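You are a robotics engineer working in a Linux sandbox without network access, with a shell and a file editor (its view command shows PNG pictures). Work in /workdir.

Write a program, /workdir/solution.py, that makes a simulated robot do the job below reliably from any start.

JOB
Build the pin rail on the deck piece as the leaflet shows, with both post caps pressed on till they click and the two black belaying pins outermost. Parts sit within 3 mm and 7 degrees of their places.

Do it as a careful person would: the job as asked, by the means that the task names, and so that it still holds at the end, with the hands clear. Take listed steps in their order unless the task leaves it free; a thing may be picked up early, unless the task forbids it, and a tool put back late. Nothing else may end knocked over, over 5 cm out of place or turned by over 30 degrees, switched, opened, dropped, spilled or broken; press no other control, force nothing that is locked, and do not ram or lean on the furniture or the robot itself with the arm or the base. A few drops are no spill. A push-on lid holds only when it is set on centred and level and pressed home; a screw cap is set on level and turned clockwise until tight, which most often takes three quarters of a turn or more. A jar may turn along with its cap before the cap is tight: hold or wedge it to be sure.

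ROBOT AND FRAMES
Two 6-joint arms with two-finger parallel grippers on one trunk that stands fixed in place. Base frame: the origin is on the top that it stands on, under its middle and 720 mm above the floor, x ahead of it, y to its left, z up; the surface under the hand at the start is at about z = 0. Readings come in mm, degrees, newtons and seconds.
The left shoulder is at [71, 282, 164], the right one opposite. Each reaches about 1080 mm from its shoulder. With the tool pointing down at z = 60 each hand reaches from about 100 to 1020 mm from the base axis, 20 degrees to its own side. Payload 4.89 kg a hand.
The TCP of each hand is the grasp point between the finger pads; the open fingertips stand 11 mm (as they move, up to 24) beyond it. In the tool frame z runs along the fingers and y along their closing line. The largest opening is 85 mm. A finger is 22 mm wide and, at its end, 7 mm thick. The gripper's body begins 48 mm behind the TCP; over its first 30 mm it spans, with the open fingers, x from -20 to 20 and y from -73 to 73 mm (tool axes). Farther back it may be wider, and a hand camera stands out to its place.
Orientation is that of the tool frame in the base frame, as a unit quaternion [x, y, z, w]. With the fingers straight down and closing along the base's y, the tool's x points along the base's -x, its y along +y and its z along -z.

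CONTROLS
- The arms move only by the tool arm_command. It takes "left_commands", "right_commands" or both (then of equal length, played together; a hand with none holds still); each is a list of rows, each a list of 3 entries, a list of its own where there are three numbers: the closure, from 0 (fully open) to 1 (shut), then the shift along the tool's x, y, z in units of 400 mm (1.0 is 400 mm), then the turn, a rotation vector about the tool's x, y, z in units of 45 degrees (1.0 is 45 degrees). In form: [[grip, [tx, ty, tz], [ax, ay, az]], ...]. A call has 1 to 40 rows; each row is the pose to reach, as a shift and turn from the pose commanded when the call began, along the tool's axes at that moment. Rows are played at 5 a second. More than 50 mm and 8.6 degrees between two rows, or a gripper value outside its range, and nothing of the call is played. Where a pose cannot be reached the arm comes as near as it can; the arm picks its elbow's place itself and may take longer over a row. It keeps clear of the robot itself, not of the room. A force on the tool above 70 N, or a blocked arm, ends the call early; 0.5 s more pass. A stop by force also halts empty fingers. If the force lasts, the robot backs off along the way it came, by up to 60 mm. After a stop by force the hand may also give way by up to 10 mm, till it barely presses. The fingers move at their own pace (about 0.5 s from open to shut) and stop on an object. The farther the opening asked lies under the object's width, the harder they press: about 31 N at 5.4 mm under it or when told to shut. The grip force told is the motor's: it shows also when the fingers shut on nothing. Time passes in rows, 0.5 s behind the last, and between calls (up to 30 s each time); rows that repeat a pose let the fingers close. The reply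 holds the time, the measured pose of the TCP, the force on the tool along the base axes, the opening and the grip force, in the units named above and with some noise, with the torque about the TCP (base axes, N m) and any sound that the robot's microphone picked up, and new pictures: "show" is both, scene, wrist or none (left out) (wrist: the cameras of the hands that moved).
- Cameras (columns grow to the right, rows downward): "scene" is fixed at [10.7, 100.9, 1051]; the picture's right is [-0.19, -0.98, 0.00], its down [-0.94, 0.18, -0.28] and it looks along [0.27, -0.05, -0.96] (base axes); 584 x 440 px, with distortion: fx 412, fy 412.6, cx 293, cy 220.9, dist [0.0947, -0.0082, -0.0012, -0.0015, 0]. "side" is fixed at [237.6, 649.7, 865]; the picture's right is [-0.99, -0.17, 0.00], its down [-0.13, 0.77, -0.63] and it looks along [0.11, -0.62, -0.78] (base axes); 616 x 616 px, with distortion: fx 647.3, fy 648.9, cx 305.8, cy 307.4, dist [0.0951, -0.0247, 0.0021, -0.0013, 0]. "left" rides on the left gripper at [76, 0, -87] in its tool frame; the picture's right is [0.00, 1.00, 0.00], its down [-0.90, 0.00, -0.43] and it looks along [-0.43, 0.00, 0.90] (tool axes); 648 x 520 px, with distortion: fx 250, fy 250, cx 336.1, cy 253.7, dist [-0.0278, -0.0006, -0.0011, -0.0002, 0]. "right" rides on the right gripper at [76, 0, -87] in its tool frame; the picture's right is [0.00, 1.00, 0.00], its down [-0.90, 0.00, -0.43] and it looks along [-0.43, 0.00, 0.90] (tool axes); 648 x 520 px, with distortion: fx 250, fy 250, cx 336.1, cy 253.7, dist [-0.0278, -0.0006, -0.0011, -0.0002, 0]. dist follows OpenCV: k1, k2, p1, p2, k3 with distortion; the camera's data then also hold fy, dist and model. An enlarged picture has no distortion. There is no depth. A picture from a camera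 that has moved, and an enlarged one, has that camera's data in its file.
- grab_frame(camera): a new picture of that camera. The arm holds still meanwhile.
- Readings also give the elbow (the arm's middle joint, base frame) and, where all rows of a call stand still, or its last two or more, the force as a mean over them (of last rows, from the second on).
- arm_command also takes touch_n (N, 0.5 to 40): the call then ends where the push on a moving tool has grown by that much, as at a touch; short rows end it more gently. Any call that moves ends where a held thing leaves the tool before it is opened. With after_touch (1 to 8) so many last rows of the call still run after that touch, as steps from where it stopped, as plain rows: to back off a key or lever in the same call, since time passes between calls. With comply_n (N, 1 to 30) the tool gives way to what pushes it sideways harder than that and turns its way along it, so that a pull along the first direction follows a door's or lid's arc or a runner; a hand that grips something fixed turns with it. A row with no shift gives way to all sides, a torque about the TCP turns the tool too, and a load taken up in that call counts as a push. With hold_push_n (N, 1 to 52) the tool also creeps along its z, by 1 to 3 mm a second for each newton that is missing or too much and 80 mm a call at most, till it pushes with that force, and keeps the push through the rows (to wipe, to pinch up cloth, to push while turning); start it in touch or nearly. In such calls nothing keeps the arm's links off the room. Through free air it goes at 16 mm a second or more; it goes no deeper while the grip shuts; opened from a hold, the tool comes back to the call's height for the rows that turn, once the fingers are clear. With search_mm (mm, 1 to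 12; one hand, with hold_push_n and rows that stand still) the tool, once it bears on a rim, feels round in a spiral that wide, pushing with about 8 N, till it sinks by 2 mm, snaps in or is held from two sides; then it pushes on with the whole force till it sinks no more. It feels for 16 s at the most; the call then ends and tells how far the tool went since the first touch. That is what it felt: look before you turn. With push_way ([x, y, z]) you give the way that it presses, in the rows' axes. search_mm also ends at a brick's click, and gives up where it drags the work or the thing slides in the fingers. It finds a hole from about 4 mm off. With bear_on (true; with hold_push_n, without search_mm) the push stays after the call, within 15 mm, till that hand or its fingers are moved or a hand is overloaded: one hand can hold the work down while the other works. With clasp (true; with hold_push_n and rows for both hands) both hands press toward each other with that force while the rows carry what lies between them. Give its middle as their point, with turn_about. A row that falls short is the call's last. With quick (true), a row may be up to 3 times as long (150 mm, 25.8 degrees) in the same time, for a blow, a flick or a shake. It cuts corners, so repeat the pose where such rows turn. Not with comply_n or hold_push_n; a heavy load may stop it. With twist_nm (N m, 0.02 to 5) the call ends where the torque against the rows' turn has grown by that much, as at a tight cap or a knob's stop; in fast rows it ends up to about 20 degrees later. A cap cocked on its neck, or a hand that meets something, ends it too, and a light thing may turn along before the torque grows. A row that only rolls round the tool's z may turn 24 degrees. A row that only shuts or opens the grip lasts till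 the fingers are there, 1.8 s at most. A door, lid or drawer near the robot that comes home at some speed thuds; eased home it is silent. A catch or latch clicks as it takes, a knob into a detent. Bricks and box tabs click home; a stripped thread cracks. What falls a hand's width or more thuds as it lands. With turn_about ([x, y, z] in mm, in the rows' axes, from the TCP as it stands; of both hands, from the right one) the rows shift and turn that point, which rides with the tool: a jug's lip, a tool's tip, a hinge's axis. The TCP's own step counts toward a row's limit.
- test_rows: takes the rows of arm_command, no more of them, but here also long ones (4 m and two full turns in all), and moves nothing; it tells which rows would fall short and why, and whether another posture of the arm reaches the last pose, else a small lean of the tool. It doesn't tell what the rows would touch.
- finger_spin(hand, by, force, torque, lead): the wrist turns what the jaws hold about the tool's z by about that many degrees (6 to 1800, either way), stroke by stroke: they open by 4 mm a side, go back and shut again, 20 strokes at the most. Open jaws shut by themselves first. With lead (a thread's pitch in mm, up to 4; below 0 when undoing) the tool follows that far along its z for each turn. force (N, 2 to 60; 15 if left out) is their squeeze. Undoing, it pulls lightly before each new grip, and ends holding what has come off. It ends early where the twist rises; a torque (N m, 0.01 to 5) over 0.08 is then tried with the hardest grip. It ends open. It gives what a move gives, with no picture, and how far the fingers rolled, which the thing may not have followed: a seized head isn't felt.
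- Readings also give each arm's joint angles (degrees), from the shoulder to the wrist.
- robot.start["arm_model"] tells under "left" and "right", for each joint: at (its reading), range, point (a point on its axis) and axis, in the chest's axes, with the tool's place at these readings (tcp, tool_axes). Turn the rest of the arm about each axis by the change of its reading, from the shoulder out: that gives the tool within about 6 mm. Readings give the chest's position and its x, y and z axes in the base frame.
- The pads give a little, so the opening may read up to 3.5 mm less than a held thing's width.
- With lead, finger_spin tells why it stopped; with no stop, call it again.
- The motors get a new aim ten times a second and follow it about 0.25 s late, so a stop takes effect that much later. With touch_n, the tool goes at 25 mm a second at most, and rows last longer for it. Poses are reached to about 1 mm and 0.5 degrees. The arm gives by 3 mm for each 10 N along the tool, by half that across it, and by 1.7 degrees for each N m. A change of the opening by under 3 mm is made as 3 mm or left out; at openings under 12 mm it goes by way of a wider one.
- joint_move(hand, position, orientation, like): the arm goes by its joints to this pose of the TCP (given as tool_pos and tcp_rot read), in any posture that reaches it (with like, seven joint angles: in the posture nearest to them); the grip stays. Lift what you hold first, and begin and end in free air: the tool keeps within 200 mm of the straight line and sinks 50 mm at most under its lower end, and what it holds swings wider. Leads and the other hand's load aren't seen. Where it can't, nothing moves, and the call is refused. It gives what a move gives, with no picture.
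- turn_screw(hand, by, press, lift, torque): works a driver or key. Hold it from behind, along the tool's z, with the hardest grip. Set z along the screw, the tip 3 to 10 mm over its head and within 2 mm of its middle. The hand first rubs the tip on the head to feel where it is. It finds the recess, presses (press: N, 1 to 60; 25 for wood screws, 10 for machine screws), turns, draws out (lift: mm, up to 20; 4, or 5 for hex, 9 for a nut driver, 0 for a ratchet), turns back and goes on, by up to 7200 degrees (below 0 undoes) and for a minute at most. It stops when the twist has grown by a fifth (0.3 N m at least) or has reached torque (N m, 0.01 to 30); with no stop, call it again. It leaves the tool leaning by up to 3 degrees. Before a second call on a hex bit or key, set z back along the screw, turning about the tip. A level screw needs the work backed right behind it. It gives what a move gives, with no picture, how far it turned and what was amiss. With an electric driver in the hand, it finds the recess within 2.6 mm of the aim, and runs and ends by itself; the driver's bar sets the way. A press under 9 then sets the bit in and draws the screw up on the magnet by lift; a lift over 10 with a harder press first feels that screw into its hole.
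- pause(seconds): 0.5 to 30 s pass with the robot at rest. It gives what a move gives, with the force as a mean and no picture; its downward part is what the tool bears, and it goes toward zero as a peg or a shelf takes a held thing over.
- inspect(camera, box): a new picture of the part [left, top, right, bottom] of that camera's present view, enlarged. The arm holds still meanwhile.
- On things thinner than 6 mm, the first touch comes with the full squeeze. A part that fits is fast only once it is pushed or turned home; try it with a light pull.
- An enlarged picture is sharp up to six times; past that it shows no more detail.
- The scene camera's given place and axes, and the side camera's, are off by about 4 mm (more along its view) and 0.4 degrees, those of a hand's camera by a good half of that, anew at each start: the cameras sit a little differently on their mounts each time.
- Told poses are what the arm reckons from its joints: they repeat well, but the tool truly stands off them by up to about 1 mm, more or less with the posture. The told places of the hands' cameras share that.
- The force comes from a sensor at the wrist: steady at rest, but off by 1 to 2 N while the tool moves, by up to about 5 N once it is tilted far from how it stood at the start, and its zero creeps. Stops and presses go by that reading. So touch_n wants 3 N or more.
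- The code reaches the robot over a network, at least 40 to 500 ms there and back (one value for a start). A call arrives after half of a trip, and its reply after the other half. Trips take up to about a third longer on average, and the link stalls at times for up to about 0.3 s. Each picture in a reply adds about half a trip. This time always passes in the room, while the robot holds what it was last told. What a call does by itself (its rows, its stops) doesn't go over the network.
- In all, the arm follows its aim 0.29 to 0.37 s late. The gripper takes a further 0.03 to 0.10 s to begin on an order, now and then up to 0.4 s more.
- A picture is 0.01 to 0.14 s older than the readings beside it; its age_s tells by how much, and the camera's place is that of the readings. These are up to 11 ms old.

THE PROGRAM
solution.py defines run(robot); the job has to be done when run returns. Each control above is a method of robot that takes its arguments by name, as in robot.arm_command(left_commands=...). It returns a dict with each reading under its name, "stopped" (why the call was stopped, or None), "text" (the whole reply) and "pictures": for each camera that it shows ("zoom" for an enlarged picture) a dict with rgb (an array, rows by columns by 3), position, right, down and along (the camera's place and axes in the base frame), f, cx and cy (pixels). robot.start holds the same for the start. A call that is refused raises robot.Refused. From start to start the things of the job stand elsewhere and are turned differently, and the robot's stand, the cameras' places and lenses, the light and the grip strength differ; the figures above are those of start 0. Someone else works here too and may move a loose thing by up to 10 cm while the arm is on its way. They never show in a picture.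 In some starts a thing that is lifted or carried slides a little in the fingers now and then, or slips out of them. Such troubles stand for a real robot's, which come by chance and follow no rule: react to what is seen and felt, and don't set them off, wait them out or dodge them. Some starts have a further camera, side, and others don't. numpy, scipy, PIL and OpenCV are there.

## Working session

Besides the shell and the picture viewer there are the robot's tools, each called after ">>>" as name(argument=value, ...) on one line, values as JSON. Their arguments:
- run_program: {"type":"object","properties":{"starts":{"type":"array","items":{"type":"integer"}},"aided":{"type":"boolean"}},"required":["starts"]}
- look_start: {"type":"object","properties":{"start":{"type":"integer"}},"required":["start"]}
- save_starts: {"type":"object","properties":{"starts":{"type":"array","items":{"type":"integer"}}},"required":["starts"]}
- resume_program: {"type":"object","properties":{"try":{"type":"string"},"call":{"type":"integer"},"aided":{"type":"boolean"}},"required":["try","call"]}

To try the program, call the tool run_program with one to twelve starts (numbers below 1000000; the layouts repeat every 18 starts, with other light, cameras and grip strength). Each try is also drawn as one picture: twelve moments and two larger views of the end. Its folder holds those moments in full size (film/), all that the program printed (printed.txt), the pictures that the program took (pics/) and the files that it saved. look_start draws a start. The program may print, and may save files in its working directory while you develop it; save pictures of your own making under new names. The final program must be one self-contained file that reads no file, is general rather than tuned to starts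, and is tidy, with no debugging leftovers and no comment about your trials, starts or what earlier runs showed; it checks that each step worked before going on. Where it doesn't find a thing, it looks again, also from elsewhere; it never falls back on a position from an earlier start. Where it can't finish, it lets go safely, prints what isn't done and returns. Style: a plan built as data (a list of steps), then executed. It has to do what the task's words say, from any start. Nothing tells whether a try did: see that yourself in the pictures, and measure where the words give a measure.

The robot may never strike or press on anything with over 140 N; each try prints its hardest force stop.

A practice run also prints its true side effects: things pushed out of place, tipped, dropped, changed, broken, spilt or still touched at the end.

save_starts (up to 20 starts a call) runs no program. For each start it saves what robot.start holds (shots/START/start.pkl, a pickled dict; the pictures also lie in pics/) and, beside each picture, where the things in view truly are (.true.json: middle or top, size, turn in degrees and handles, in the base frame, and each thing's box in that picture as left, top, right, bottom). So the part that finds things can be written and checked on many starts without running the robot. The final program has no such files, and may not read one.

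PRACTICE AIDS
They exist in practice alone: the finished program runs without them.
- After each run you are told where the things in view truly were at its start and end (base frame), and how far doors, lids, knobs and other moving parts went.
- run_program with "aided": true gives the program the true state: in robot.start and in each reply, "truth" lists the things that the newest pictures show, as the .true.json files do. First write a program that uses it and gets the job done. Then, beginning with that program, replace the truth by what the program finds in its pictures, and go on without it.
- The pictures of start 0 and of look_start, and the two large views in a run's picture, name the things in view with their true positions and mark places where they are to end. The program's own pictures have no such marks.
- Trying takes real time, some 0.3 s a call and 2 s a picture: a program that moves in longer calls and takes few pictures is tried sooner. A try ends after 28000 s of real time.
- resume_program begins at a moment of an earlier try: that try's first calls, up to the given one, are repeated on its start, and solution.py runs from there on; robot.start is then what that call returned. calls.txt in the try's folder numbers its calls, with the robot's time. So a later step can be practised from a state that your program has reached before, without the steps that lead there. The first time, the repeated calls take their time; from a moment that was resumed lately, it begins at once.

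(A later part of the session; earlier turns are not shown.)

>>> run_program(starts=[236,237,238,239,240,241,242,243,244,245,246,247], aided=false)

```text
start 236: the program ran to its end; ended at 545 s after 340 calls; force stops 0; side effects: none; picture: runs/054_start236/film.png
truly, at the start (base frame, mm): bitt post middle [390.0, 125.0, 60.0], turned -90.0 degrees; bitt post middle [390.0, 180.0, 60.0], turned -90.0 degrees; pin rail middle [202.0, -171.0, 13.0], turned -85.0 degrees; iron belaying pin middle [395.0, -280.0, 40.0], turned -90.0 degrees; wooden belaying pin middle [395.0, -225.0, 40.0], turned -90.0 degrees; wooden belaying pin middle [330.0, -225.0, 40.0], turned -90.0 degrees; wooden belaying pin middle [330.0, -280.0, 40.0], turned -90.0 degrees; wooden belaying pin middle [265.0, -280.0, 40.0], turned -90.0 degrees; iron belaying pin middle [265.0, -225.0, 40.0], turned -90.0 degrees; post cap middle [220.0, 142.0, 21.0], turned 147.0 degrees; post cap middle [319.0, 205.0, 21.0], turned 45.0 degrees; pin rail leaflet middle [611.0, -38.0, 133.0], turned -92.0 degrees; deck piece middle [330.0, -50.0, 22.0], turned -90.0 degrees; pin rail board middle [340.0, -50.0, 16.0], turned -90.0 degrees
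truly, at the end (base frame, mm): bitt post middle [330.0, -154.0, 71.0], turned -90.0 degrees; bitt post middle [330.0, 54.0, 71.0], turned -90.0 degrees; pin rail middle [330.0, -49.0, 107.0], turned -90.0 degrees; iron belaying pin middle [330.0, -119.0, 113.0], turned -151.0 degrees; wooden belaying pin middle [330.0, -91.0, 113.0], turned -30.0 degrees; wooden belaying pin middle [330.0, -7.0, 113.0], turned -90.0 degrees; wooden belaying pin middle [330.0, -63.0, 113.0], turned 178.0 degrees; wooden belaying pin middle [330.0, -35.0, 113.0], turned -30.0 degrees; iron belaying pin middle [330.0, 21.0, 113.0], turned -46.0 degrees; post cap middle [330.0, 54.0, 126.0], turned 146.0 degrees; post cap middle [330.0, -154.0, 126.0], turned 45.0 degrees; pin rail leaflet middle [611.0, -38.0, 133.0], turned -92.0 degrees
Done: set the right post
Done: set the left post
Done: lay the rail
Done: set the right cap
Done: set the left cap
Done: press the right cap
Done: press the left cap
Done: set a black pin in hole 1
Done: set a wooden pin in hole 2
Done: set a wooden pin in hole 3
Done: set a wooden pin in hole 4
Done: set a wooden pin in hole 5
Done: set a black pin in hole 6
The pin rail is built.

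start 237: the program ran to its end; ended at 815 s after 411 calls; force stops 0; side effects: none; picture: runs/054_start237/film.png
truly, at the start (base frame, mm): bitt post middle [290.0, 175.0, 60.0], turned -90.0 degrees; bitt post middle [290.0, 230.0, 60.0], turned -90.0 degrees; pin rail middle [141.0, 90.0, 16.0], turned 88.0 degrees; iron belaying pin middle [295.0, -230.0, 40.0], turned -90.0 degrees; wooden belaying pin middle [295.0, -175.0, 40.0], turned -90.0 degrees; wooden belaying pin middle [230.0, -175.0, 40.0], turned -90.0 degrees; wooden belaying pin middle [230.0, -230.0, 40.0], turned -90.0 degrees; wooden belaying pin middle [165.0, -230.0, 40.0], turned -90.0 degrees; iron belaying pin middle [165.0, -175.0, 40.0], turned -90.0 degrees; post cap middle [225.0, 190.0, 21.0], turned 137.0 degrees; post cap middle [251.0, 274.0, 12.0], turned -141.0 degrees; pin rail leaflet middle [531.0, -27.0, 133.0], turned -91.0 degrees; deck piece middle [230.0, 0.0, 22.0], turned -90.0 degrees; pin rail board middle [240.0, 0.0, 16.0], turned -90.0 degrees
truly, at the end (base frame, mm): bitt post middle [230.0, -104.0, 71.0], turned -90.0 degrees; bitt post middle [230.0, 104.0, 71.0], turned -90.0 degrees; pin rail middle [230.0, -1.0, 107.0], turned 90.0 degrees; iron belaying pin middle [231.0, 69.0, 113.0], turned -151.0 degrees; wooden belaying pin middle [230.0, -43.0, 113.0], turned -150.0 degrees; wooden belaying pin middle [230.0, -15.0, 113.0], turned -90.0 degrees; wooden belaying pin middle [230.0, 13.0, 113.0], turned -119.0 degrees; wooden belaying pin middle [231.0, 41.0, 113.0], turned 0.0 degrees; iron belaying pin middle [230.0, -71.0, 113.0], turned -149.0 degrees; post cap middle [230.0, -104.0, 126.0], turned 136.0 degrees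; post cap middle [230.0, 104.0, 126.0], turned 134.0 degrees; pin rail leaflet middle [531.0, -27.0, 133.0], turned -91.0 degrees
Done: set the right post
Done: set the left post
Done: lay the rail
Done: set the right cap
Done: set the left cap
Done: press the right cap
Done: press the left cap
Done: set a black pin in hole 1
Done: set a wooden pin in hole 2
Done: set a wooden pin in hole 3
Done: set a wooden pin in hole 4
Done: set a wooden pin in hole 5
Done: set a black pin in hole 6
The pin rail is built.

start 238: the program ran to its end; ended at 611 s after 345 calls; force stops 0; side effects: none; picture: runs/054_start238/film.png
truly, at the start (base frame, mm): bitt post middle [390.0, 175.0, 60.0], turned -90.0 degrees; bitt post middle [390.0, 230.0, 60.0], turned -90.0 degrees; pin rail middle [202.0, 36.0, 15.0], turned 120.0 degrees; iron belaying pin middle [395.0, -230.0, 40.0], turned -90.0 degrees; wooden belaying pin middle [395.0, -175.0, 40.0], turned -90.0 degrees; wooden belaying pin middle [330.0, -175.0, 40.0], turned -90.0 degrees; wooden belaying pin middle [330.0, -230.0, 40.0], turned -90.0 degrees; wooden belaying pin middle [265.0, -230.0, 40.0], turned -90.0 degrees; iron belaying pin middle [265.0, -175.0, 40.0], turned -90.0 degrees; post cap middle [344.0, 274.0, 12.0], turned -67.0 degrees; post cap middle [337.0, 228.0, 21.0], turned 99.0 degrees; pin rail leaflet middle [613.0, -18.0, 133.0], turned -87.0 degrees; deck piece middle [330.0, 0.0, 22.0], turned -90.0 degrees; pin rail board middle [340.0, 0.0, 16.0], turned -90.0 degrees
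truly, at the end (base frame, mm): bitt post middle [330.0, -104.0, 71.0], turned -90.0 degrees; bitt post middle [330.0, 104.0, 71.0], turned -90.0 degrees; pin rail middle [330.0, 0.0, 107.0], turned 90.0 degrees; iron belaying pin middle [329.0, -70.0, 113.0], turned -31.0 degrees; wooden belaying pin middle [329.0, -42.0, 113.0], turned -30.0 degrees; wooden belaying pin middle [329.0, 42.0, 113.0], turned -90.0 degrees; wooden belaying pin middle [329.0, -14.0, 113.0], turned -31.0 degrees; wooden belaying pin middle [330.0, 14.0, 113.0], turned -30.0 degrees; iron belaying pin middle [330.0, 70.0, 113.0], turned -30.0 degrees; post cap middle [330.0, 104.0, 126.0], turned -158.0 degrees; post cap middle [330.0, -104.0, 126.0], turned 102.0 degrees; pin rail leaflet middle [613.0, -18.0, 133.0], turned -87.0 degrees
Done: set the right post
Done: set the left post
Done: lay the rail
Done: set the right cap
Done: set the left cap
Done: press the right cap
Done: press the left cap
Done: set a black pin in hole 1
Done: set a wooden pin in hole 2
Done: set a wooden pin in hole 3
Done: set a wooden pin in hole 4
Done: set a wooden pin in hole 5
Done: set a black pin in hole 6
The pin rail is built.

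start 239: the program ran to its end; ended at 786 s after 465 calls; force stops 0; side effects: none; picture: runs/054_start239/film.png
truly, at the start (base frame, mm): bitt post middle [390.0, 125.0, 60.0], turned -90.0 degrees; bitt post middle [390.0, 180.0, 60.0], turned -90.0 degrees; pin rail middle [211.0, -44.0, 16.0], turned 117.0 degrees; iron belaying pin middle [395.0, -280.0, 40.0], turned -90.0 degrees; wooden belaying pin middle [395.0, -225.0, 40.0], turned -90.0 degrees; wooden belaying pin middle [330.0, -225.0, 40.0], turned -90.0 degrees; wooden belaying pin middle [330.0, -280.0, 40.0], turned -90.0 degrees; wooden belaying pin middle [265.0, -280.0, 40.0], turned -90.0 degrees; iron belaying pin middle [265.0, -225.0, 40.0], turned -90.0 degrees; post cap middle [184.0, 201.0, 9.0], turned -102.0 degrees; post cap middle [258.0, 189.0, 21.0], turned -34.0 degrees; pin rail leaflet middle [593.0, -45.0, 133.0], turned -87.0 degrees; deck piece middle [330.0, -50.0, 22.0], turned -90.0 degrees; pin rail board middle [340.0, -50.0, 16.0], turned -90.0 degrees
truly, at the end (base frame, mm): bitt post middle [330.0, -154.0, 71.0], turned -90.0 degrees; bitt post middle [330.0, 54.0, 71.0], turned -90.0 degrees; pin rail middle [330.0, -50.0, 107.0], turned 90.0 degrees; iron belaying pin middle [330.0, -120.0, 113.0], turned -30.0 degrees; wooden belaying pin middle [329.0, -92.0, 113.0], turned -31.0 degrees; wooden belaying pin middle [330.0, -8.0, 113.0], turned -90.0 degrees; wooden belaying pin middle [329.0, -64.0, 113.0], turned -31.0 degrees; wooden belaying pin middle [330.0, -36.0, 113.0], turned -31.0 degrees; iron belaying pin middle [330.0, 20.0, 113.0], turned -30.0 degrees; post cap middle [330.0, 54.0, 126.0], turned -105.0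 degrees; post cap middle [330.0, -154.0, 126.0], turned -31.0 degrees; pin rail leaflet middle [593.0, -45.0, 133.0], turned -87.0 degrees
Done: set the right post
Done: set the left post
Done: lay the rail
Done: set the right cap
Trouble with 'set the left cap': the hand has no room for the cap as it is held
Done: set the left cap
Done: press the right cap
Done: press the left cap
Done: set a black pin in hole 1
Done: set a wooden pin in hole 2
Done: set a wooden pin in hole 3
Done: set a wooden pin in hole 4
Done: set a wooden pin in hole 5
Done: set a black pin in hole 6
The pin rail is built.

start 240: the program ran to its end; ended at 649 s after 394 calls; force stops 0; side effects: none; picture: runs/054_start240/film.png
truly, at the start (base frame, mm): bitt post middle [390.0, 175.0, 60.0], turned -90.0 degrees; bitt post middle [390.0, 230.0, 60.0], turned -90.0 degrees; pin rail middle [306.0, -268.0, 13.0], turned 180.0 degrees; iron belaying pin middle [395.0, -230.0, 40.0], turned -90.0 degrees; wooden belaying pin middle [395.0, -175.0, 40.0], turned -90.0 degrees; wooden belaying pin middle [330.0, -175.0, 40.0], turned -90.0 degrees; wooden belaying pin middle [330.0, -230.0, 40.0], turned -90.0 degrees; wooden belaying pin middle [265.0, -230.0, 40.0], turned -90.0 degrees; iron belaying pin middle [265.0, -175.0, 40.0], turned -90.0 degrees; post cap middle [485.0, 255.0, 10.0], turned -97.0 degrees; post cap middle [344.0, 253.0, 21.0], turned -45.0 degrees; pin rail leaflet middle [605.0, -25.0, 133.0], turned -97.0 degrees; deck piece middle [330.0, 0.0, 22.0], turned -90.0 degrees; pin rail board middle [340.0, 0.0, 16.0], turned -90.0 degrees
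truly, at the end (base frame, mm): bitt post middle [330.0, -104.0, 71.0], turned -90.0 degrees; bitt post middle [330.0, 104.0, 71.0], turned -90.0 degrees; pin rail middle [331.0, 0.0, 107.0], turned -90.0 degrees; iron belaying pin middle [331.0, -70.0, 113.0], turned -151.0 degrees; wooden belaying pin middle [330.0, -42.0, 113.0], turned -30.0 degrees; wooden belaying pin middle [331.0, 42.0, 113.0], turned -90.0 degrees; wooden belaying pin middle [330.0, -14.0, 113.0], turned -30.0 degrees; wooden belaying pin middle [331.0, 14.0, 113.0], turned -150.0 degrees; iron belaying pin middle [331.0, 70.0, 113.0], turned -150.0 degrees; post cap middle [330.0, 104.0, 126.0], turned -74.0 degrees; post cap middle [330.0, -104.0, 126.0], turned -45.0 degrees; pin rail leaflet middle [605.0, -25.0, 133.0], turned -97.0 degrees
Done: set the right post
Done: set the left post
Trouble with 'lay the rail': the rail is not to be seen where it was
Done: lay the rail
Done: set the right cap
Done: set the left cap
Done: press the right cap
Done: press the left cap
Done: set a black pin in hole 1
Done: set a wooden pin in hole 2
Done: set a wooden pin in hole 3
Done: set a wooden pin in hole 4
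Done: set a wooden pin in hole 5
Done: set a black pin in hole 6
The pin rail is built.

start 241: the program ran to its end; ended at 637 s after 381 calls; force stops 0; side effects: none; picture: runs/054_start241/film.png
truly, at the start (base frame, mm): bitt post middle [390.0, 275.0, 60.0], turned -90.0 degrees; bitt post middle [390.0, 330.0, 60.0], turned -90.0 degrees; pin rail middle [247.0, 309.0, 16.0], turned 89.0 degrees; iron belaying pin middle [395.0, -130.0, 40.0], turned -90.0 degrees; wooden belaying pin middle [395.0, -75.0, 40.0], turned -90.0 degrees; wooden belaying pin middle [330.0, -75.0, 40.0], turned -90.0 degrees; wooden belaying pin middle [330.0, -130.0, 40.0], turned -90.0 degrees; wooden belaying pin middle [265.0, -130.0, 40.0], turned -90.0 degrees; iron belaying pin middle [265.0, -75.0, 40.0], turned -90.0 degrees; post cap middle [300.0, 275.0, 21.0], turned -90.0 degrees; post cap middle [307.0, 392.0, 9.0], turned -124.0 degrees; pin rail leaflet middle [612.0, 137.0, 133.0], turned -90.0 degrees; deck piece middle [330.0, 100.0, 22.0], turned -90.0 degrees; pin rail board middle [340.0, 100.0, 16.0], turned -90.0 degrees
truly, at the end (base frame, mm): bitt post middle [330.0, -4.0, 71.0], turned -90.0 degrees; bitt post middle [330.0, 204.0, 71.0], turned -90.0 degrees; pin rail middle [329.0, 99.0, 107.0], turned 90.0 degrees; iron belaying pin middle [329.0, 169.0, 113.0], turned -150.0 degrees; wooden belaying pin middle [329.0, 57.0, 113.0], turned -60.0 degrees; wooden belaying pin middle [329.0, 85.0, 113.0], turned -91.0 degrees; wooden belaying pin middle [329.0, 141.0, 113.0], turned -31.0 degrees; wooden belaying pin middle [329.0, 113.0, 113.0], turned -151.0 degrees; iron belaying pin middle [329.0, 29.0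, 113.0], turned -151.0 degrees; post cap middle [330.0, -4.0, 126.0], turned -61.0 degrees; post cap middle [330.0, 204.0, 126.0], turned 123.0 degrees; pin rail leaflet middle [612.0, 137.0, 133.0], turned -90.0 degrees
Done: set the right post
Done: set the left post
Done: lay the rail
Done: set the right cap
Done: set the left cap
Done: press the right cap
Done: press the left cap
Done: set a black pin in hole 1
Done: set a wooden pin in hole 2
Done: set a wooden pin in hole 3
Done: set a wooden pin in hole 4
Done: set a wooden pin in hole 5
Done: set a black pin in hole 6
The pin rail is built.

start 242: the program ran to its end; ended at 656 s after 347 calls; force stops 0; side effects: none; picture: runs/054_start242/film.png
truly, at the start (base frame, mm): bitt post middle [390.0, 175.0, 60.0], turned -90.0 degrees; bitt post middle [390.0, 230.0, 60.0], turned -90.0 degrees; pin rail middle [202.0, 4.0, 14.0], turned -66.0 degrees; iron belaying pin middle [395.0, -230.0, 40.0], turned -90.0 degrees; wooden belaying pin middle [395.0, -175.0, 40.0], turned -90.0 degrees; wooden belaying pin middle [330.0, -175.0, 40.0], turned -90.0 degrees; wooden belaying pin middle [330.0, -230.0, 40.0], turned -90.0 degrees; wooden belaying pin middle [265.0, -230.0, 40.0], turned -90.0 degrees; iron belaying pin middle [265.0, -175.0, 40.0], turned -90.0 degrees; post cap middle [298.0, 271.0, 12.0], turned 166.0 degrees; post cap middle [203.0, 253.0, 12.0], turned -159.0 degrees; pin rail leaflet middle [628.0, -81.0, 133.0], turned -91.0 degrees; deck piece middle [330.0, 0.0, 22.0], turned -90.0 degrees; pin rail board middle [340.0, 0.0, 16.0], turned -90.0 degrees
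truly, at the end (base frame, mm): bitt post middle [330.0, -104.0, 71.0], turned -90.0 degrees; bitt post middle [330.0, 104.0, 71.0], turned -90.0 degrees; pin rail middle [330.0, 0.0, 107.0], turned -90.0 degrees; iron belaying pin middle [330.0, -70.0, 113.0], turned -30.0 degrees; wooden belaying pin middle [330.0, -42.0, 113.0], turned -150.0 degrees; wooden belaying pin middle [330.0, 14.0, 113.0], turned -91.0 degrees; wooden belaying pin middle [329.0, -14.0, 113.0], turned -31.0 degrees; wooden belaying pin middle [329.0, 42.0, 113.0], turned -30.0 degrees; iron belaying pin middle [330.0, 70.0, 113.0], turned -30.0 degrees; post cap middle [330.0, -104.0, 126.0], turned -106.0 degrees; post cap middle [330.0, 104.0, 126.0], turned -164.0 degrees; pin rail leaflet middle [628.0, -81.0, 133.0], turned -91.0 degrees
Done: set the right post
Done: set the left post
Done: lay the rail
Done: set the right cap
Done: set the left cap
Done: press the right cap
Done: press the left cap
Done: set a black pin in hole 1
Done: set a wooden pin in hole 2
Done: set a wooden pin in hole 3
Done: set a wooden pin in hole 4
Done: set a wooden pin in hole 5
Done: set a black pin in hole 6
The pin rail is built.

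start 243: the program ran to its end; ended at 630 s after 370 calls; force stops 0; side effects: none; picture: runs/054_start243/film.png
truly, at the start (base frame, mm): bitt post middle [390.0, 175.0, 60.0], turned -90.0 degrees; bitt post middle [390.0, 230.0, 60.0], turned -90.0 degrees; pin rail middle [238.0, 85.0, 16.0], turned 80.0 degrees; iron belaying pin middle [395.0, -230.0, 40.0], turned -90.0 degrees; wooden belaying pin middle [395.0, -175.0, 40.0], turned -90.0 degrees; wooden belaying pin middle [330.0, -175.0, 40.0], turned -90.0 degrees; wooden belaying pin middle [330.0, -230.0, 40.0], turned -90.0 degrees; wooden belaying pin middle [265.0, -230.0, 40.0], turned -90.0 degrees; iron belaying pin middle [265.0, -175.0, 40.0], turned -90.0 degrees; post cap middle [366.0, 274.0, 12.0], turned 73.0 degrees; post cap middle [271.0, 257.0, 21.0], turned 50.0 degrees; pin rail leaflet middle [616.0, 3.0, 133.0], turned -86.0 degrees; deck piece middle [330.0, 0.0, 22.0], turned -90.0 degrees; pin rail board middle [340.0, 0.0, 16.0], turned -90.0 degrees
truly, at the end (base frame, mm): bitt post middle [331.0, -104.0, 71.0], turned -90.0 degrees; bitt post middle [330.0, 104.0, 71.0], turned -90.0 degrees; pin rail middle [331.0, 0.0, 107.0], turned 90.0 degrees; iron belaying pin middle [330.0, -71.0, 113.0], turned -151.0 degrees; wooden belaying pin middle [331.0, -43.0, 113.0], turned -30.0 degrees; wooden belaying pin middle [331.0, 13.0, 113.0], turned -90.0 degrees; wooden belaying pin middle [330.0, -15.0, 113.0], turned -30.0 degrees; wooden belaying pin middle [330.0, 41.0, 113.0], turned -150.0 degrees; iron belaying pin middle [331.0, 69.0, 113.0], turned -150.0 degrees; post cap middle [330.0, 104.0, 126.0], turned 74.0 degrees;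 post cap middle [331.0, -104.0, 126.0], turned 45.0 degrees; pin rail leaflet middle [616.0, 3.0, 133.0], turned -86.0 degrees
Done: set the right post
Done: set the left post
Done: lay the rail
Done: set the right cap
Trouble with 'set the left cap': the cap is not to be seen where it was
Done: set the left cap
Done: press the right cap
Done: press the left cap
Done: set a black pin in hole 1
Done: set a wooden pin in hole 2
Done: set a wooden pin in hole 3
Done: set a wooden pin in hole 4
Done: set a wooden pin in hole 5
Done: set a black pin in hole 6
The pin rail is built.

start 244: the program ran to its end; ended at 538 s after 339 calls; force stops 0; side effects: none; picture: runs/054_start244/film.png
truly, at the start (base frame, mm): bitt post middle [390.0, 275.0, 60.0], turned -90.0 degrees; bitt post middle [390.0, 330.0, 60.0], turned -90.0 degrees; pin rail middle [213.0, 97.0, 16.0], turned -64.0 degrees; iron belaying pin middle [395.0, -130.0, 40.0], turned -90.0 degrees; wooden belaying pin middle [395.0, -75.0, 40.0], turned -90.0 degrees; wooden belaying pin middle [330.0, -75.0, 40.0], turned -90.0 degrees; wooden belaying pin middle [330.0, -130.0, 40.0], turned -90.0 degrees; wooden belaying pin middle [265.0, -130.0, 40.0], turned -90.0 degrees; iron belaying pin middle [265.0, -75.0, 40.0], turned -90.0 degrees; post cap middle [229.0, 244.0, 21.0], turned 15.0 degrees; post cap middle [250.0, 308.0, 21.0], turned 99.0 degrees; pin rail leaflet middle [620.0, 157.0, 133.0], turned -90.0 degrees
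truly, at the end (base frame, mm): bitt post middle [330.0, -4.0, 71.0], turned -90.0 degrees; bitt post middle [330.0, 204.0, 71.0], turned -90.0 degrees; pin rail middle [329.0, 99.0, 107.0], turned -90.0 degrees; iron belaying pin middle [329.0, 169.0, 113.0], turned -150.0 degrees; wooden belaying pin middle [329.0, 57.0, 113.0], turned -150.0 degrees; wooden belaying pin middle [329.0, 85.0, 113.0], turned -90.0 degrees; wooden belaying pin middle [329.0, 141.0, 113.0], turned -150.0 degrees; wooden belaying pin middle [329.0, 113.0, 113.0], turned -150.0 degrees; iron belaying pin middle [329.0, 29.0, 113.0], turned -30.0 degrees; post cap middle [330.0, -4.0, 126.0], turned 15.0 degrees; post cap middle [330.0, 204.0, 126.0], turned 105.0 degrees; pin rail leaflet middle [620.0, 157.0, 133.0], turned -90.0 degrees
Done: set the right post
Done: set the left post
Done: lay the rail
Done: set the right cap
Done: set the left cap
Done: press the right cap
Done: press the left cap
Done: set a black pin in hole 1
Done: set a wooden pin in hole 2
Done: set a wooden pin in hole 3
Done: set a wooden pin in hole 4
Done: set a wooden pin in hole 5
Done: set a black pin in hole 6
The pin rail is built.

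start 245: the program ran to its end; ended at 699 s after 405 calls; force stops 0; side effects: none; picture: runs/054_start245/film.png
truly, at the start (base frame, mm): bitt post middle [390.0, 175.0, 60.0], turned -90.0 degrees; bitt post middle [390.0, 230.0, 60.0], turned -90.0 degrees; pin rail middle [243.0, 0.0, 16.0], turned -90.0 degrees; iron belaying pin middle [395.0, -230.0, 40.0], turned -90.0 degrees; wooden belaying pin middle [395.0, -175.0, 40.0], turned -90.0 degrees; wooden belaying pin middle [330.0, -175.0, 40.0], turned -90.0 degrees; wooden belaying pin middle [330.0, -230.0, 40.0], turned -90.0 degrees; wooden belaying pin middle [265.0, -230.0, 40.0], turned -90.0 degrees; iron belaying pin middle [265.0, -175.0, 40.0], turned -90.0 degrees; post cap middle [287.0, 189.0, 21.0], turned 71.0 degrees; post cap middle [447.0, 244.0, 21.0], turned -65.0 degrees; pin rail leaflet middle [612.0, 30.0, 133.0], turned -94.0 degrees; deck piece middle [330.0, 0.0, 22.0], turned -90.0 degrees; pin rail board middle [340.0, 0.0, 16.0], turned -90.0 degrees
truly, at the end (base frame, mm): bitt post middle [331.0, -104.0, 71.0], turned -90.0 degrees; bitt post middle [331.0, 104.0, 71.0], turned -90.0 degrees; pin rail middle [331.0, -1.0, 107.0], turned -90.0 degrees; iron belaying pin middle [331.0, -71.0, 113.0], turned -30.0 degrees; wooden belaying pin middle [331.0, -43.0, 113.0], turned -151.0 degrees; wooden belaying pin middle [331.0, 13.0, 113.0], turned -90.0 degrees; wooden belaying pin middle [331.0, -15.0, 113.0], turned -150.0 degrees; wooden belaying pin middle [331.0, 41.0, 113.0], turned -151.0 degrees; iron belaying pin middle [331.0, 69.0, 113.0], turned -149.0 degrees; post cap middle [331.0, 104.0, 126.0], turned 15.0 degrees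; post cap middle [331.0, -104.0, 126.0], turned -63.0 degrees
Done: set the right post
Done: set the left post
Done: lay the rail
Done: set the right cap
Trouble with 'set the left cap': the cap is not to be seen where it was
Done: set the left cap
Done: press the right cap
Done: press the left cap
Done: set a black pin in hole 1
Done: set a wooden pin in hole 2
Done: set a wooden pin in hole 3
Done: set a wooden pin in hole 4
Done: set a wooden pin in hole 5
Done: set a black pin in hole 6
The pin rail is built.

start 246: the program ran to its end; ended at 1356 s after 748 calls; force stops 0; side effects: none; picture: runs/054_start246/film.png
truly, at the start (base frame, mm): bitt post middle [340.0, 125.0, 60.0], turned -90.0 degrees; bitt post middle [340.0, 180.0, 60.0], turned -90.0 degrees; pin rail middle [155.0, -32.0, 15.0], turned -116.0 degrees; iron belaying pin middle [345.0, -280.0, 40.0], turned -90.0 degrees; wooden belaying pin middle [345.0, -225.0, 40.0], turned -90.0 degrees; wooden belaying pin middle [280.0, -225.0, 40.0], turned -90.0 degrees; wooden belaying pin middle [280.0, -280.0, 40.0], turned -90.0 degrees; wooden belaying pin middle [215.0, -280.0, 40.0], turned -90.0 degrees; iron belaying pin middle [215.0, -225.0, 40.0], turned -90.0 degrees; post cap middle [169.0, 204.0, 21.0], turned -121.0 degrees; post cap middle [153.0, 161.0, 12.0], turned 95.0 degrees; pin rail leaflet middle [575.0, -56.0, 133.0], turned -90.0 degrees; deck piece middle [280.0, -50.0, 22.0], turned -90.0 degrees
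truly, at the end (base frame, mm): bitt post middle [280.0, -154.0, 71.0], turned -90.0 degrees; bitt post middle [280.0, 54.0, 71.0], turned -90.0 degrees; pin rail middle [281.0, -51.0, 107.0], turned -90.0 degrees; iron belaying pin middle [281.0, 19.0, 113.0], turned -31.0 degrees; wooden belaying pin middle [281.0, -93.0, 113.0], turned -29.0 degrees; wooden belaying pin middle [281.0, -65.0, 113.0], turned -90.0 degrees; wooden belaying pin middle [281.0, -37.0, 113.0], turned -124.0 degrees; wooden belaying pin middle [281.0, -9.0, 113.0], turned -89.0 degrees; iron belaying pin middle [281.0, -121.0, 113.0], turned -119.0 degrees; post cap middle [280.0, 54.0, 126.0], turned -120.0 degrees; post cap middle [280.0, -154.0, 126.0], turned 91.0 degrees; pin rail leaflet middle [575.0, -56.0, 133.0], turned -90.0 degrees
Done: set the right post
Done: set the left post
Done: lay the rail
Trouble with 'set the right cap': the cap slipped out of the fingers
Done: set the right cap
Done: set the left cap
Done: press the right cap
Done: press the left cap
Done: set a black pin in hole 1
Done: set a wooden pin in hole 2
Done: set a wooden pin in hole 3
Done: set a wooden pin in hole 4
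Done: set a wooden pin in hole 5
Done: set a black pin in hole 6
The pin rail is built.

start 247: the program ran to its end; ended at 575 s after 344 calls; force stops 0; side effects: none; picture: runs/054_start247/film.png
truly, at the start (base frame, mm): bitt post middle [340.0, 225.0, 60.0], turned -90.0 degrees; bitt post middle [340.0, 280.0, 60.0], turned -90.0 degrees; pin rail middle [156.0, 40.0, 15.0], turned -61.0 degrees; iron belaying pin middle [345.0, -180.0, 40.0], turned -90.0 degrees; wooden belaying pin middle [345.0, -125.0, 40.0], turned -90.0 degrees; wooden belaying pin middle [280.0, -125.0, 40.0], turned -90.0 degrees; wooden belaying pin middle [280.0, -180.0, 40.0], turned -90.0 degrees; wooden belaying pin middle [215.0, -180.0, 40.0], turned -90.0 degrees; iron belaying pin middle [215.0, -125.0, 40.0], turned -90.0 degrees; post cap middle [209.0, 207.0, 21.0], turned -34.0 degrees; post cap middle [260.0, 221.0, 21.0], turned -177.0 degrees; pin rail leaflet middle [554.0, -16.0, 133.0], turned -86.0 degrees; deck piece middle [280.0, 50.0, 22.0], turned -90.0 degrees
truly, at the end (base frame, mm): bitt post middle [280.0, -54.0, 71.0], turned -90.0 degrees; bitt post middle [280.0, 154.0, 71.0], turned -90.0 degrees; pin rail middle [280.0, 49.0, 107.0], turned -90.0 degrees; iron belaying pin middle [279.0, 119.0, 113.0], turned -150.0 degrees; wooden belaying pin middle [279.0, 8.0, 113.0], turned -150.0 degrees; wooden belaying pin middle [279.0, 35.0, 113.0], turned -90.0 degrees; wooden belaying pin middle [280.0, 91.0, 113.0], turned -30.0 degrees; wooden belaying pin middle [280.0, 63.0, 113.0], turned -30.0 degrees; iron belaying pin middle [280.0, -21.0, 113.0], turned -150.0 degrees; post cap middle [280.0, -54.0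, 126.0], turned -30.0 degrees; post cap middle [280.0, 154.0, 126.0], turned -143.0 degrees; pin rail leaflet middle [554.0, -16.0, 133.0], turned -86.0 degrees
Done: set the right post
Done: set the left post
Done: lay the rail
Done: set the right cap
Done: set the left cap
Done: press the right cap
Done: press the left cap
Done: set a black pin in hole 1
Done: set a wooden pin in hole 2
Done: set a wooden pin in hole 3
Done: set a wooden pin in hole 4
Done: set a wooden pin in hole 5
Done: set a black pin in hole 6
The pin rail is built.
```

View /workdir/runs/054_start246/film.png

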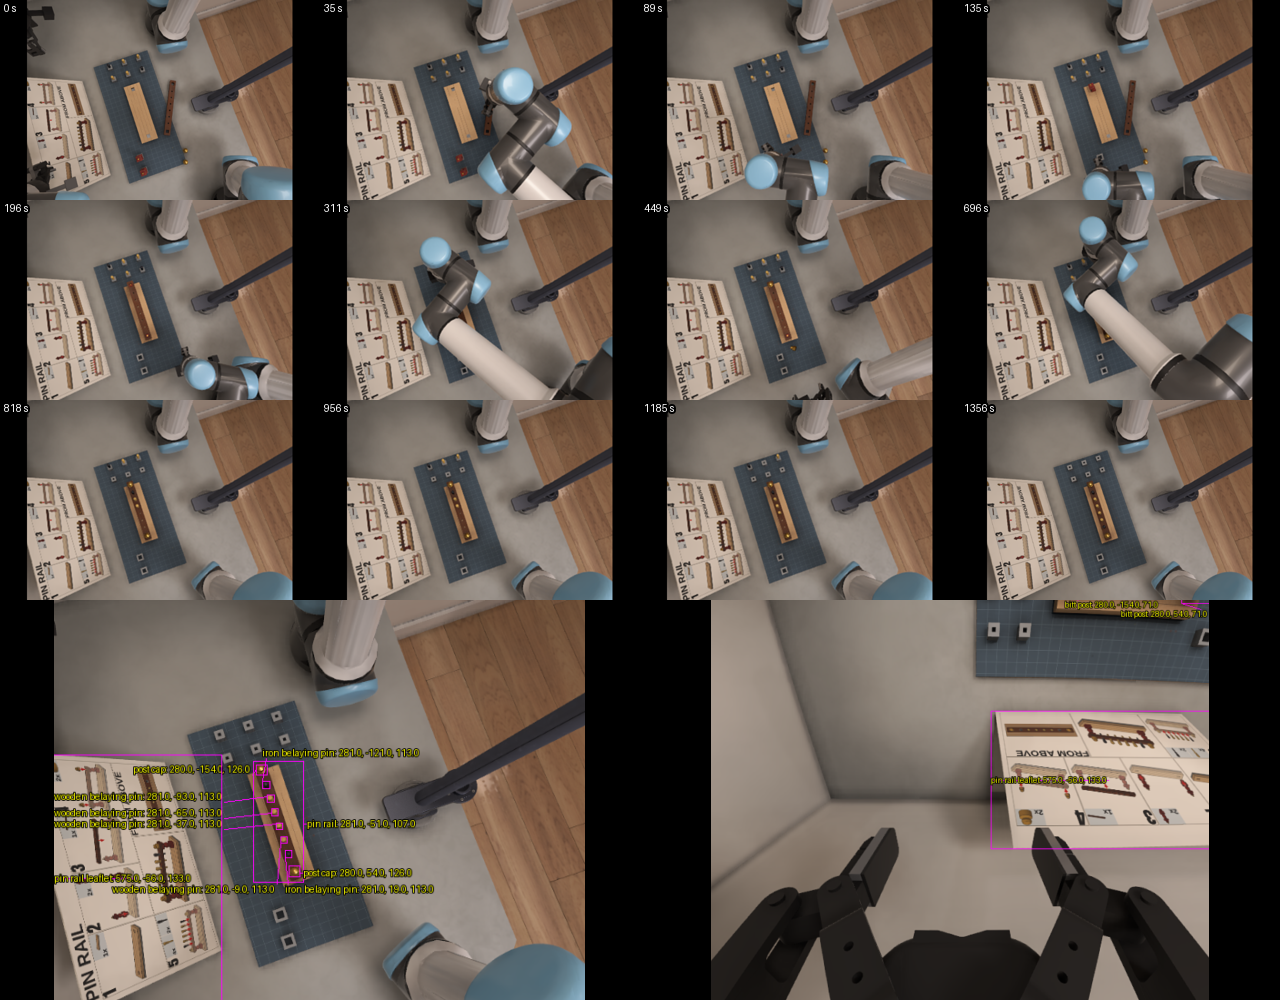

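View /workdir/runs/054_start239/film.png

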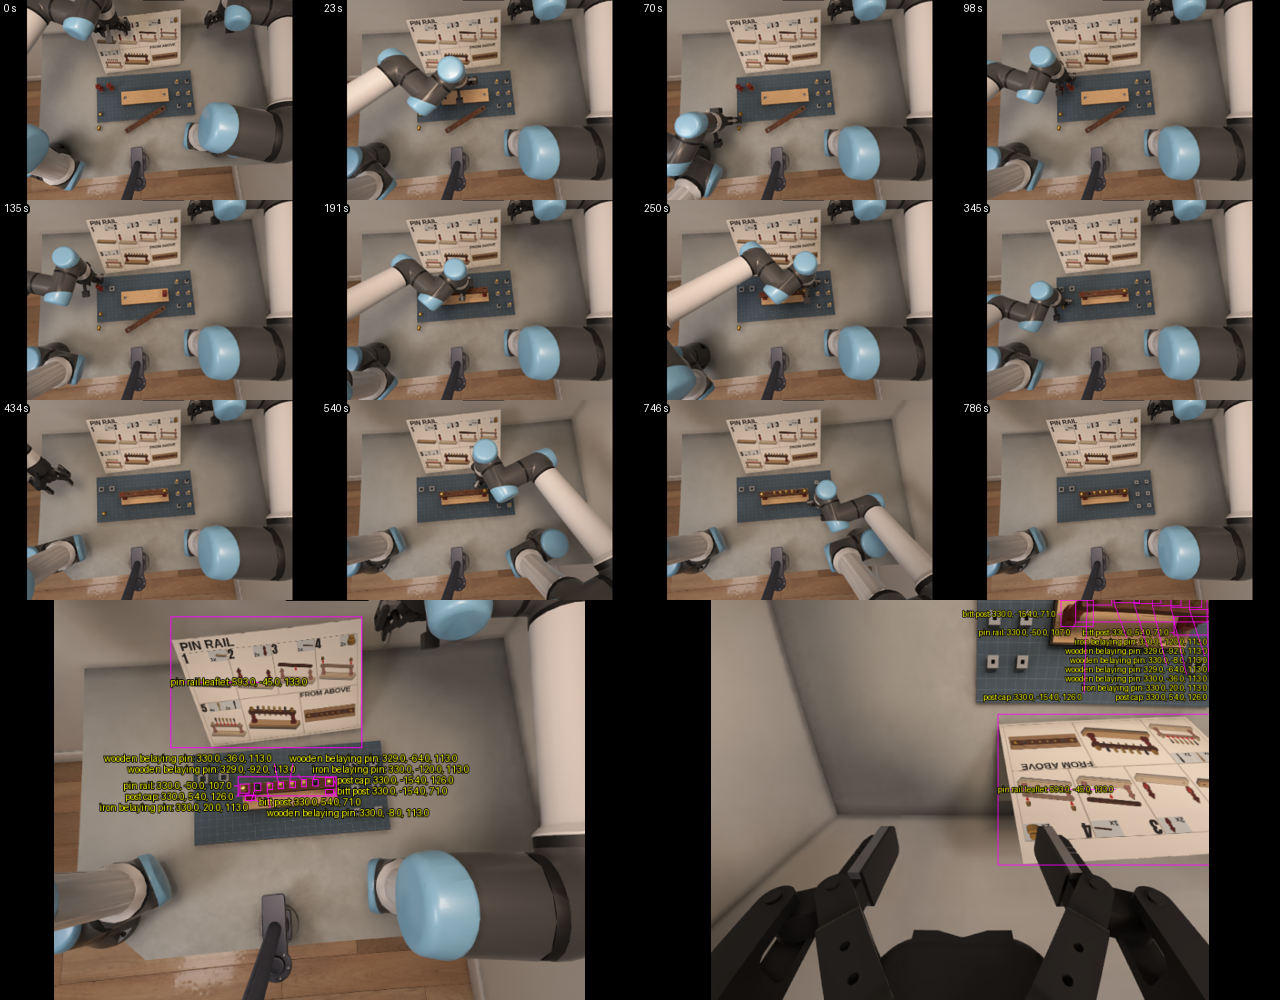

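```bash
cd /workdir; cat src/*.py | cmp - solution.py && echo clean; ls runs/054_start246 | head; head -5 runs/054_start246/calls.txt | cut -c1-300; for s in $(seq 236 247); do echo $s $(grep -ciE 'snap|click' runs/054_start$s/calls.txt) $(grep -ciE 'thud' runs/054_start$s/calls.txt) $(grep -ciE 'left the' runs/054_start$s/calls.txt); done; grep -nE 'open\(|truth|imwrite|pickle|import os|start [0-9]' solution.py | head
```

```text
clean
calls.txt
film
film.png
pics
printed.txt
solution.py
1 0.1 s grab_frame
2 1.4 s test_rows
3 5.6 s arm_command
4 5.7 s test_rows
5 5.8 s test_rows
236 0 0 0
237 0 0 0
238 0 0 0
239 0 0 0
240 0 0 0
241 0 0 0
242 0 0 0
243 0 0 0
244 0 0 0
245 0 0 0
246 0 0 0
247 0 0 0
```

```bash
cd /workdir && cat tmp/zm.py; ls runs/054_start246/pics | wc -l; ls runs/054_start246/pics | tail -5; grep -n inspect runs/054_start246/calls.txt | awk '{printf "%s:%s ", NR, $2}' | head -c 2500
```

```text
import cv2,numpy as np,glob,sys
run='/workdir/runs/'+sys.argv[1]
calls=[int(l.split()[0]) for l in open(run+'/calls.txt') if 'inspect' in l]
F=dict(zip(calls,sorted(glob.glob(run+'/pics/*_zoom.png'),key=lambda f:int(f.split('/')[-1].split('_')[0]))))
ns=[n for n in calls if n>=int(sys.argv[2])][:int(sys.argv[3])]
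ims=[]
for n in ns:
    im=cv2.resize(cv2.imread(F[n]),(389,312)); im=np.uint8(255*(im/255)**.75); cv2.putText(im,str(n),(5,22),0,.7,(0,255,255),2); ims.append(im)
cv2.imwrite('/workdir/tmp/m.jpg',np.vstack([np.hstack(ims[i:i+5]) for i in range(0,len(ns),5)]))
180
798_zoom.png
801_zoom.json
801_zoom.png
805_zoom.json
805_zoom.png
1:11.1 2:11.2 3:22.6 4:22.8 5:25.7 6:29.5 7:34.4 8:40.5 9:54.9 10:60.7 11:70.5 12:80.5 13:91.3 14:107.4 15:117.7 16:121.4 17:127.4 18:141.6 19:151.7 20:155.4 21:161.7 22:177.0 23:185.3 24:189.1 25:196.1 26:222.1 27:230.2 28:238.4 29:244.7 30:260.8 31:269.1 32:272.9 33:317.1 34:340.6 35:349.0 36:360.4 37:405.8 38:433.3 39:442.9 40:451.3 41:486.4 42:524.9 43:530.9 44:539.2 45:547.1 46:588.2 47:599.5 48:609.2 49:617.8 50:631.6 51:639.9 52:643.6 53:656.1 54:669.8 55:673.4 56:686.8 57:694.5 58:710.2 59:719.9 60:724.2 61:727.8 62:737.5 63:756.9 64:766.5 65:770.2 66:781.3 67:796.8 68:808.0 69:812.1 70:1109.2 71:1127.8 72:1141.5 73:1145.7 74:1147.3 75:1151.0 76:1260.7 77:1278.7 78:1289.6 79:1293.3 80:1304.3 81:1325.5 82:1337.6 83:1339.1 84:1342.9 85:1348.6 
```

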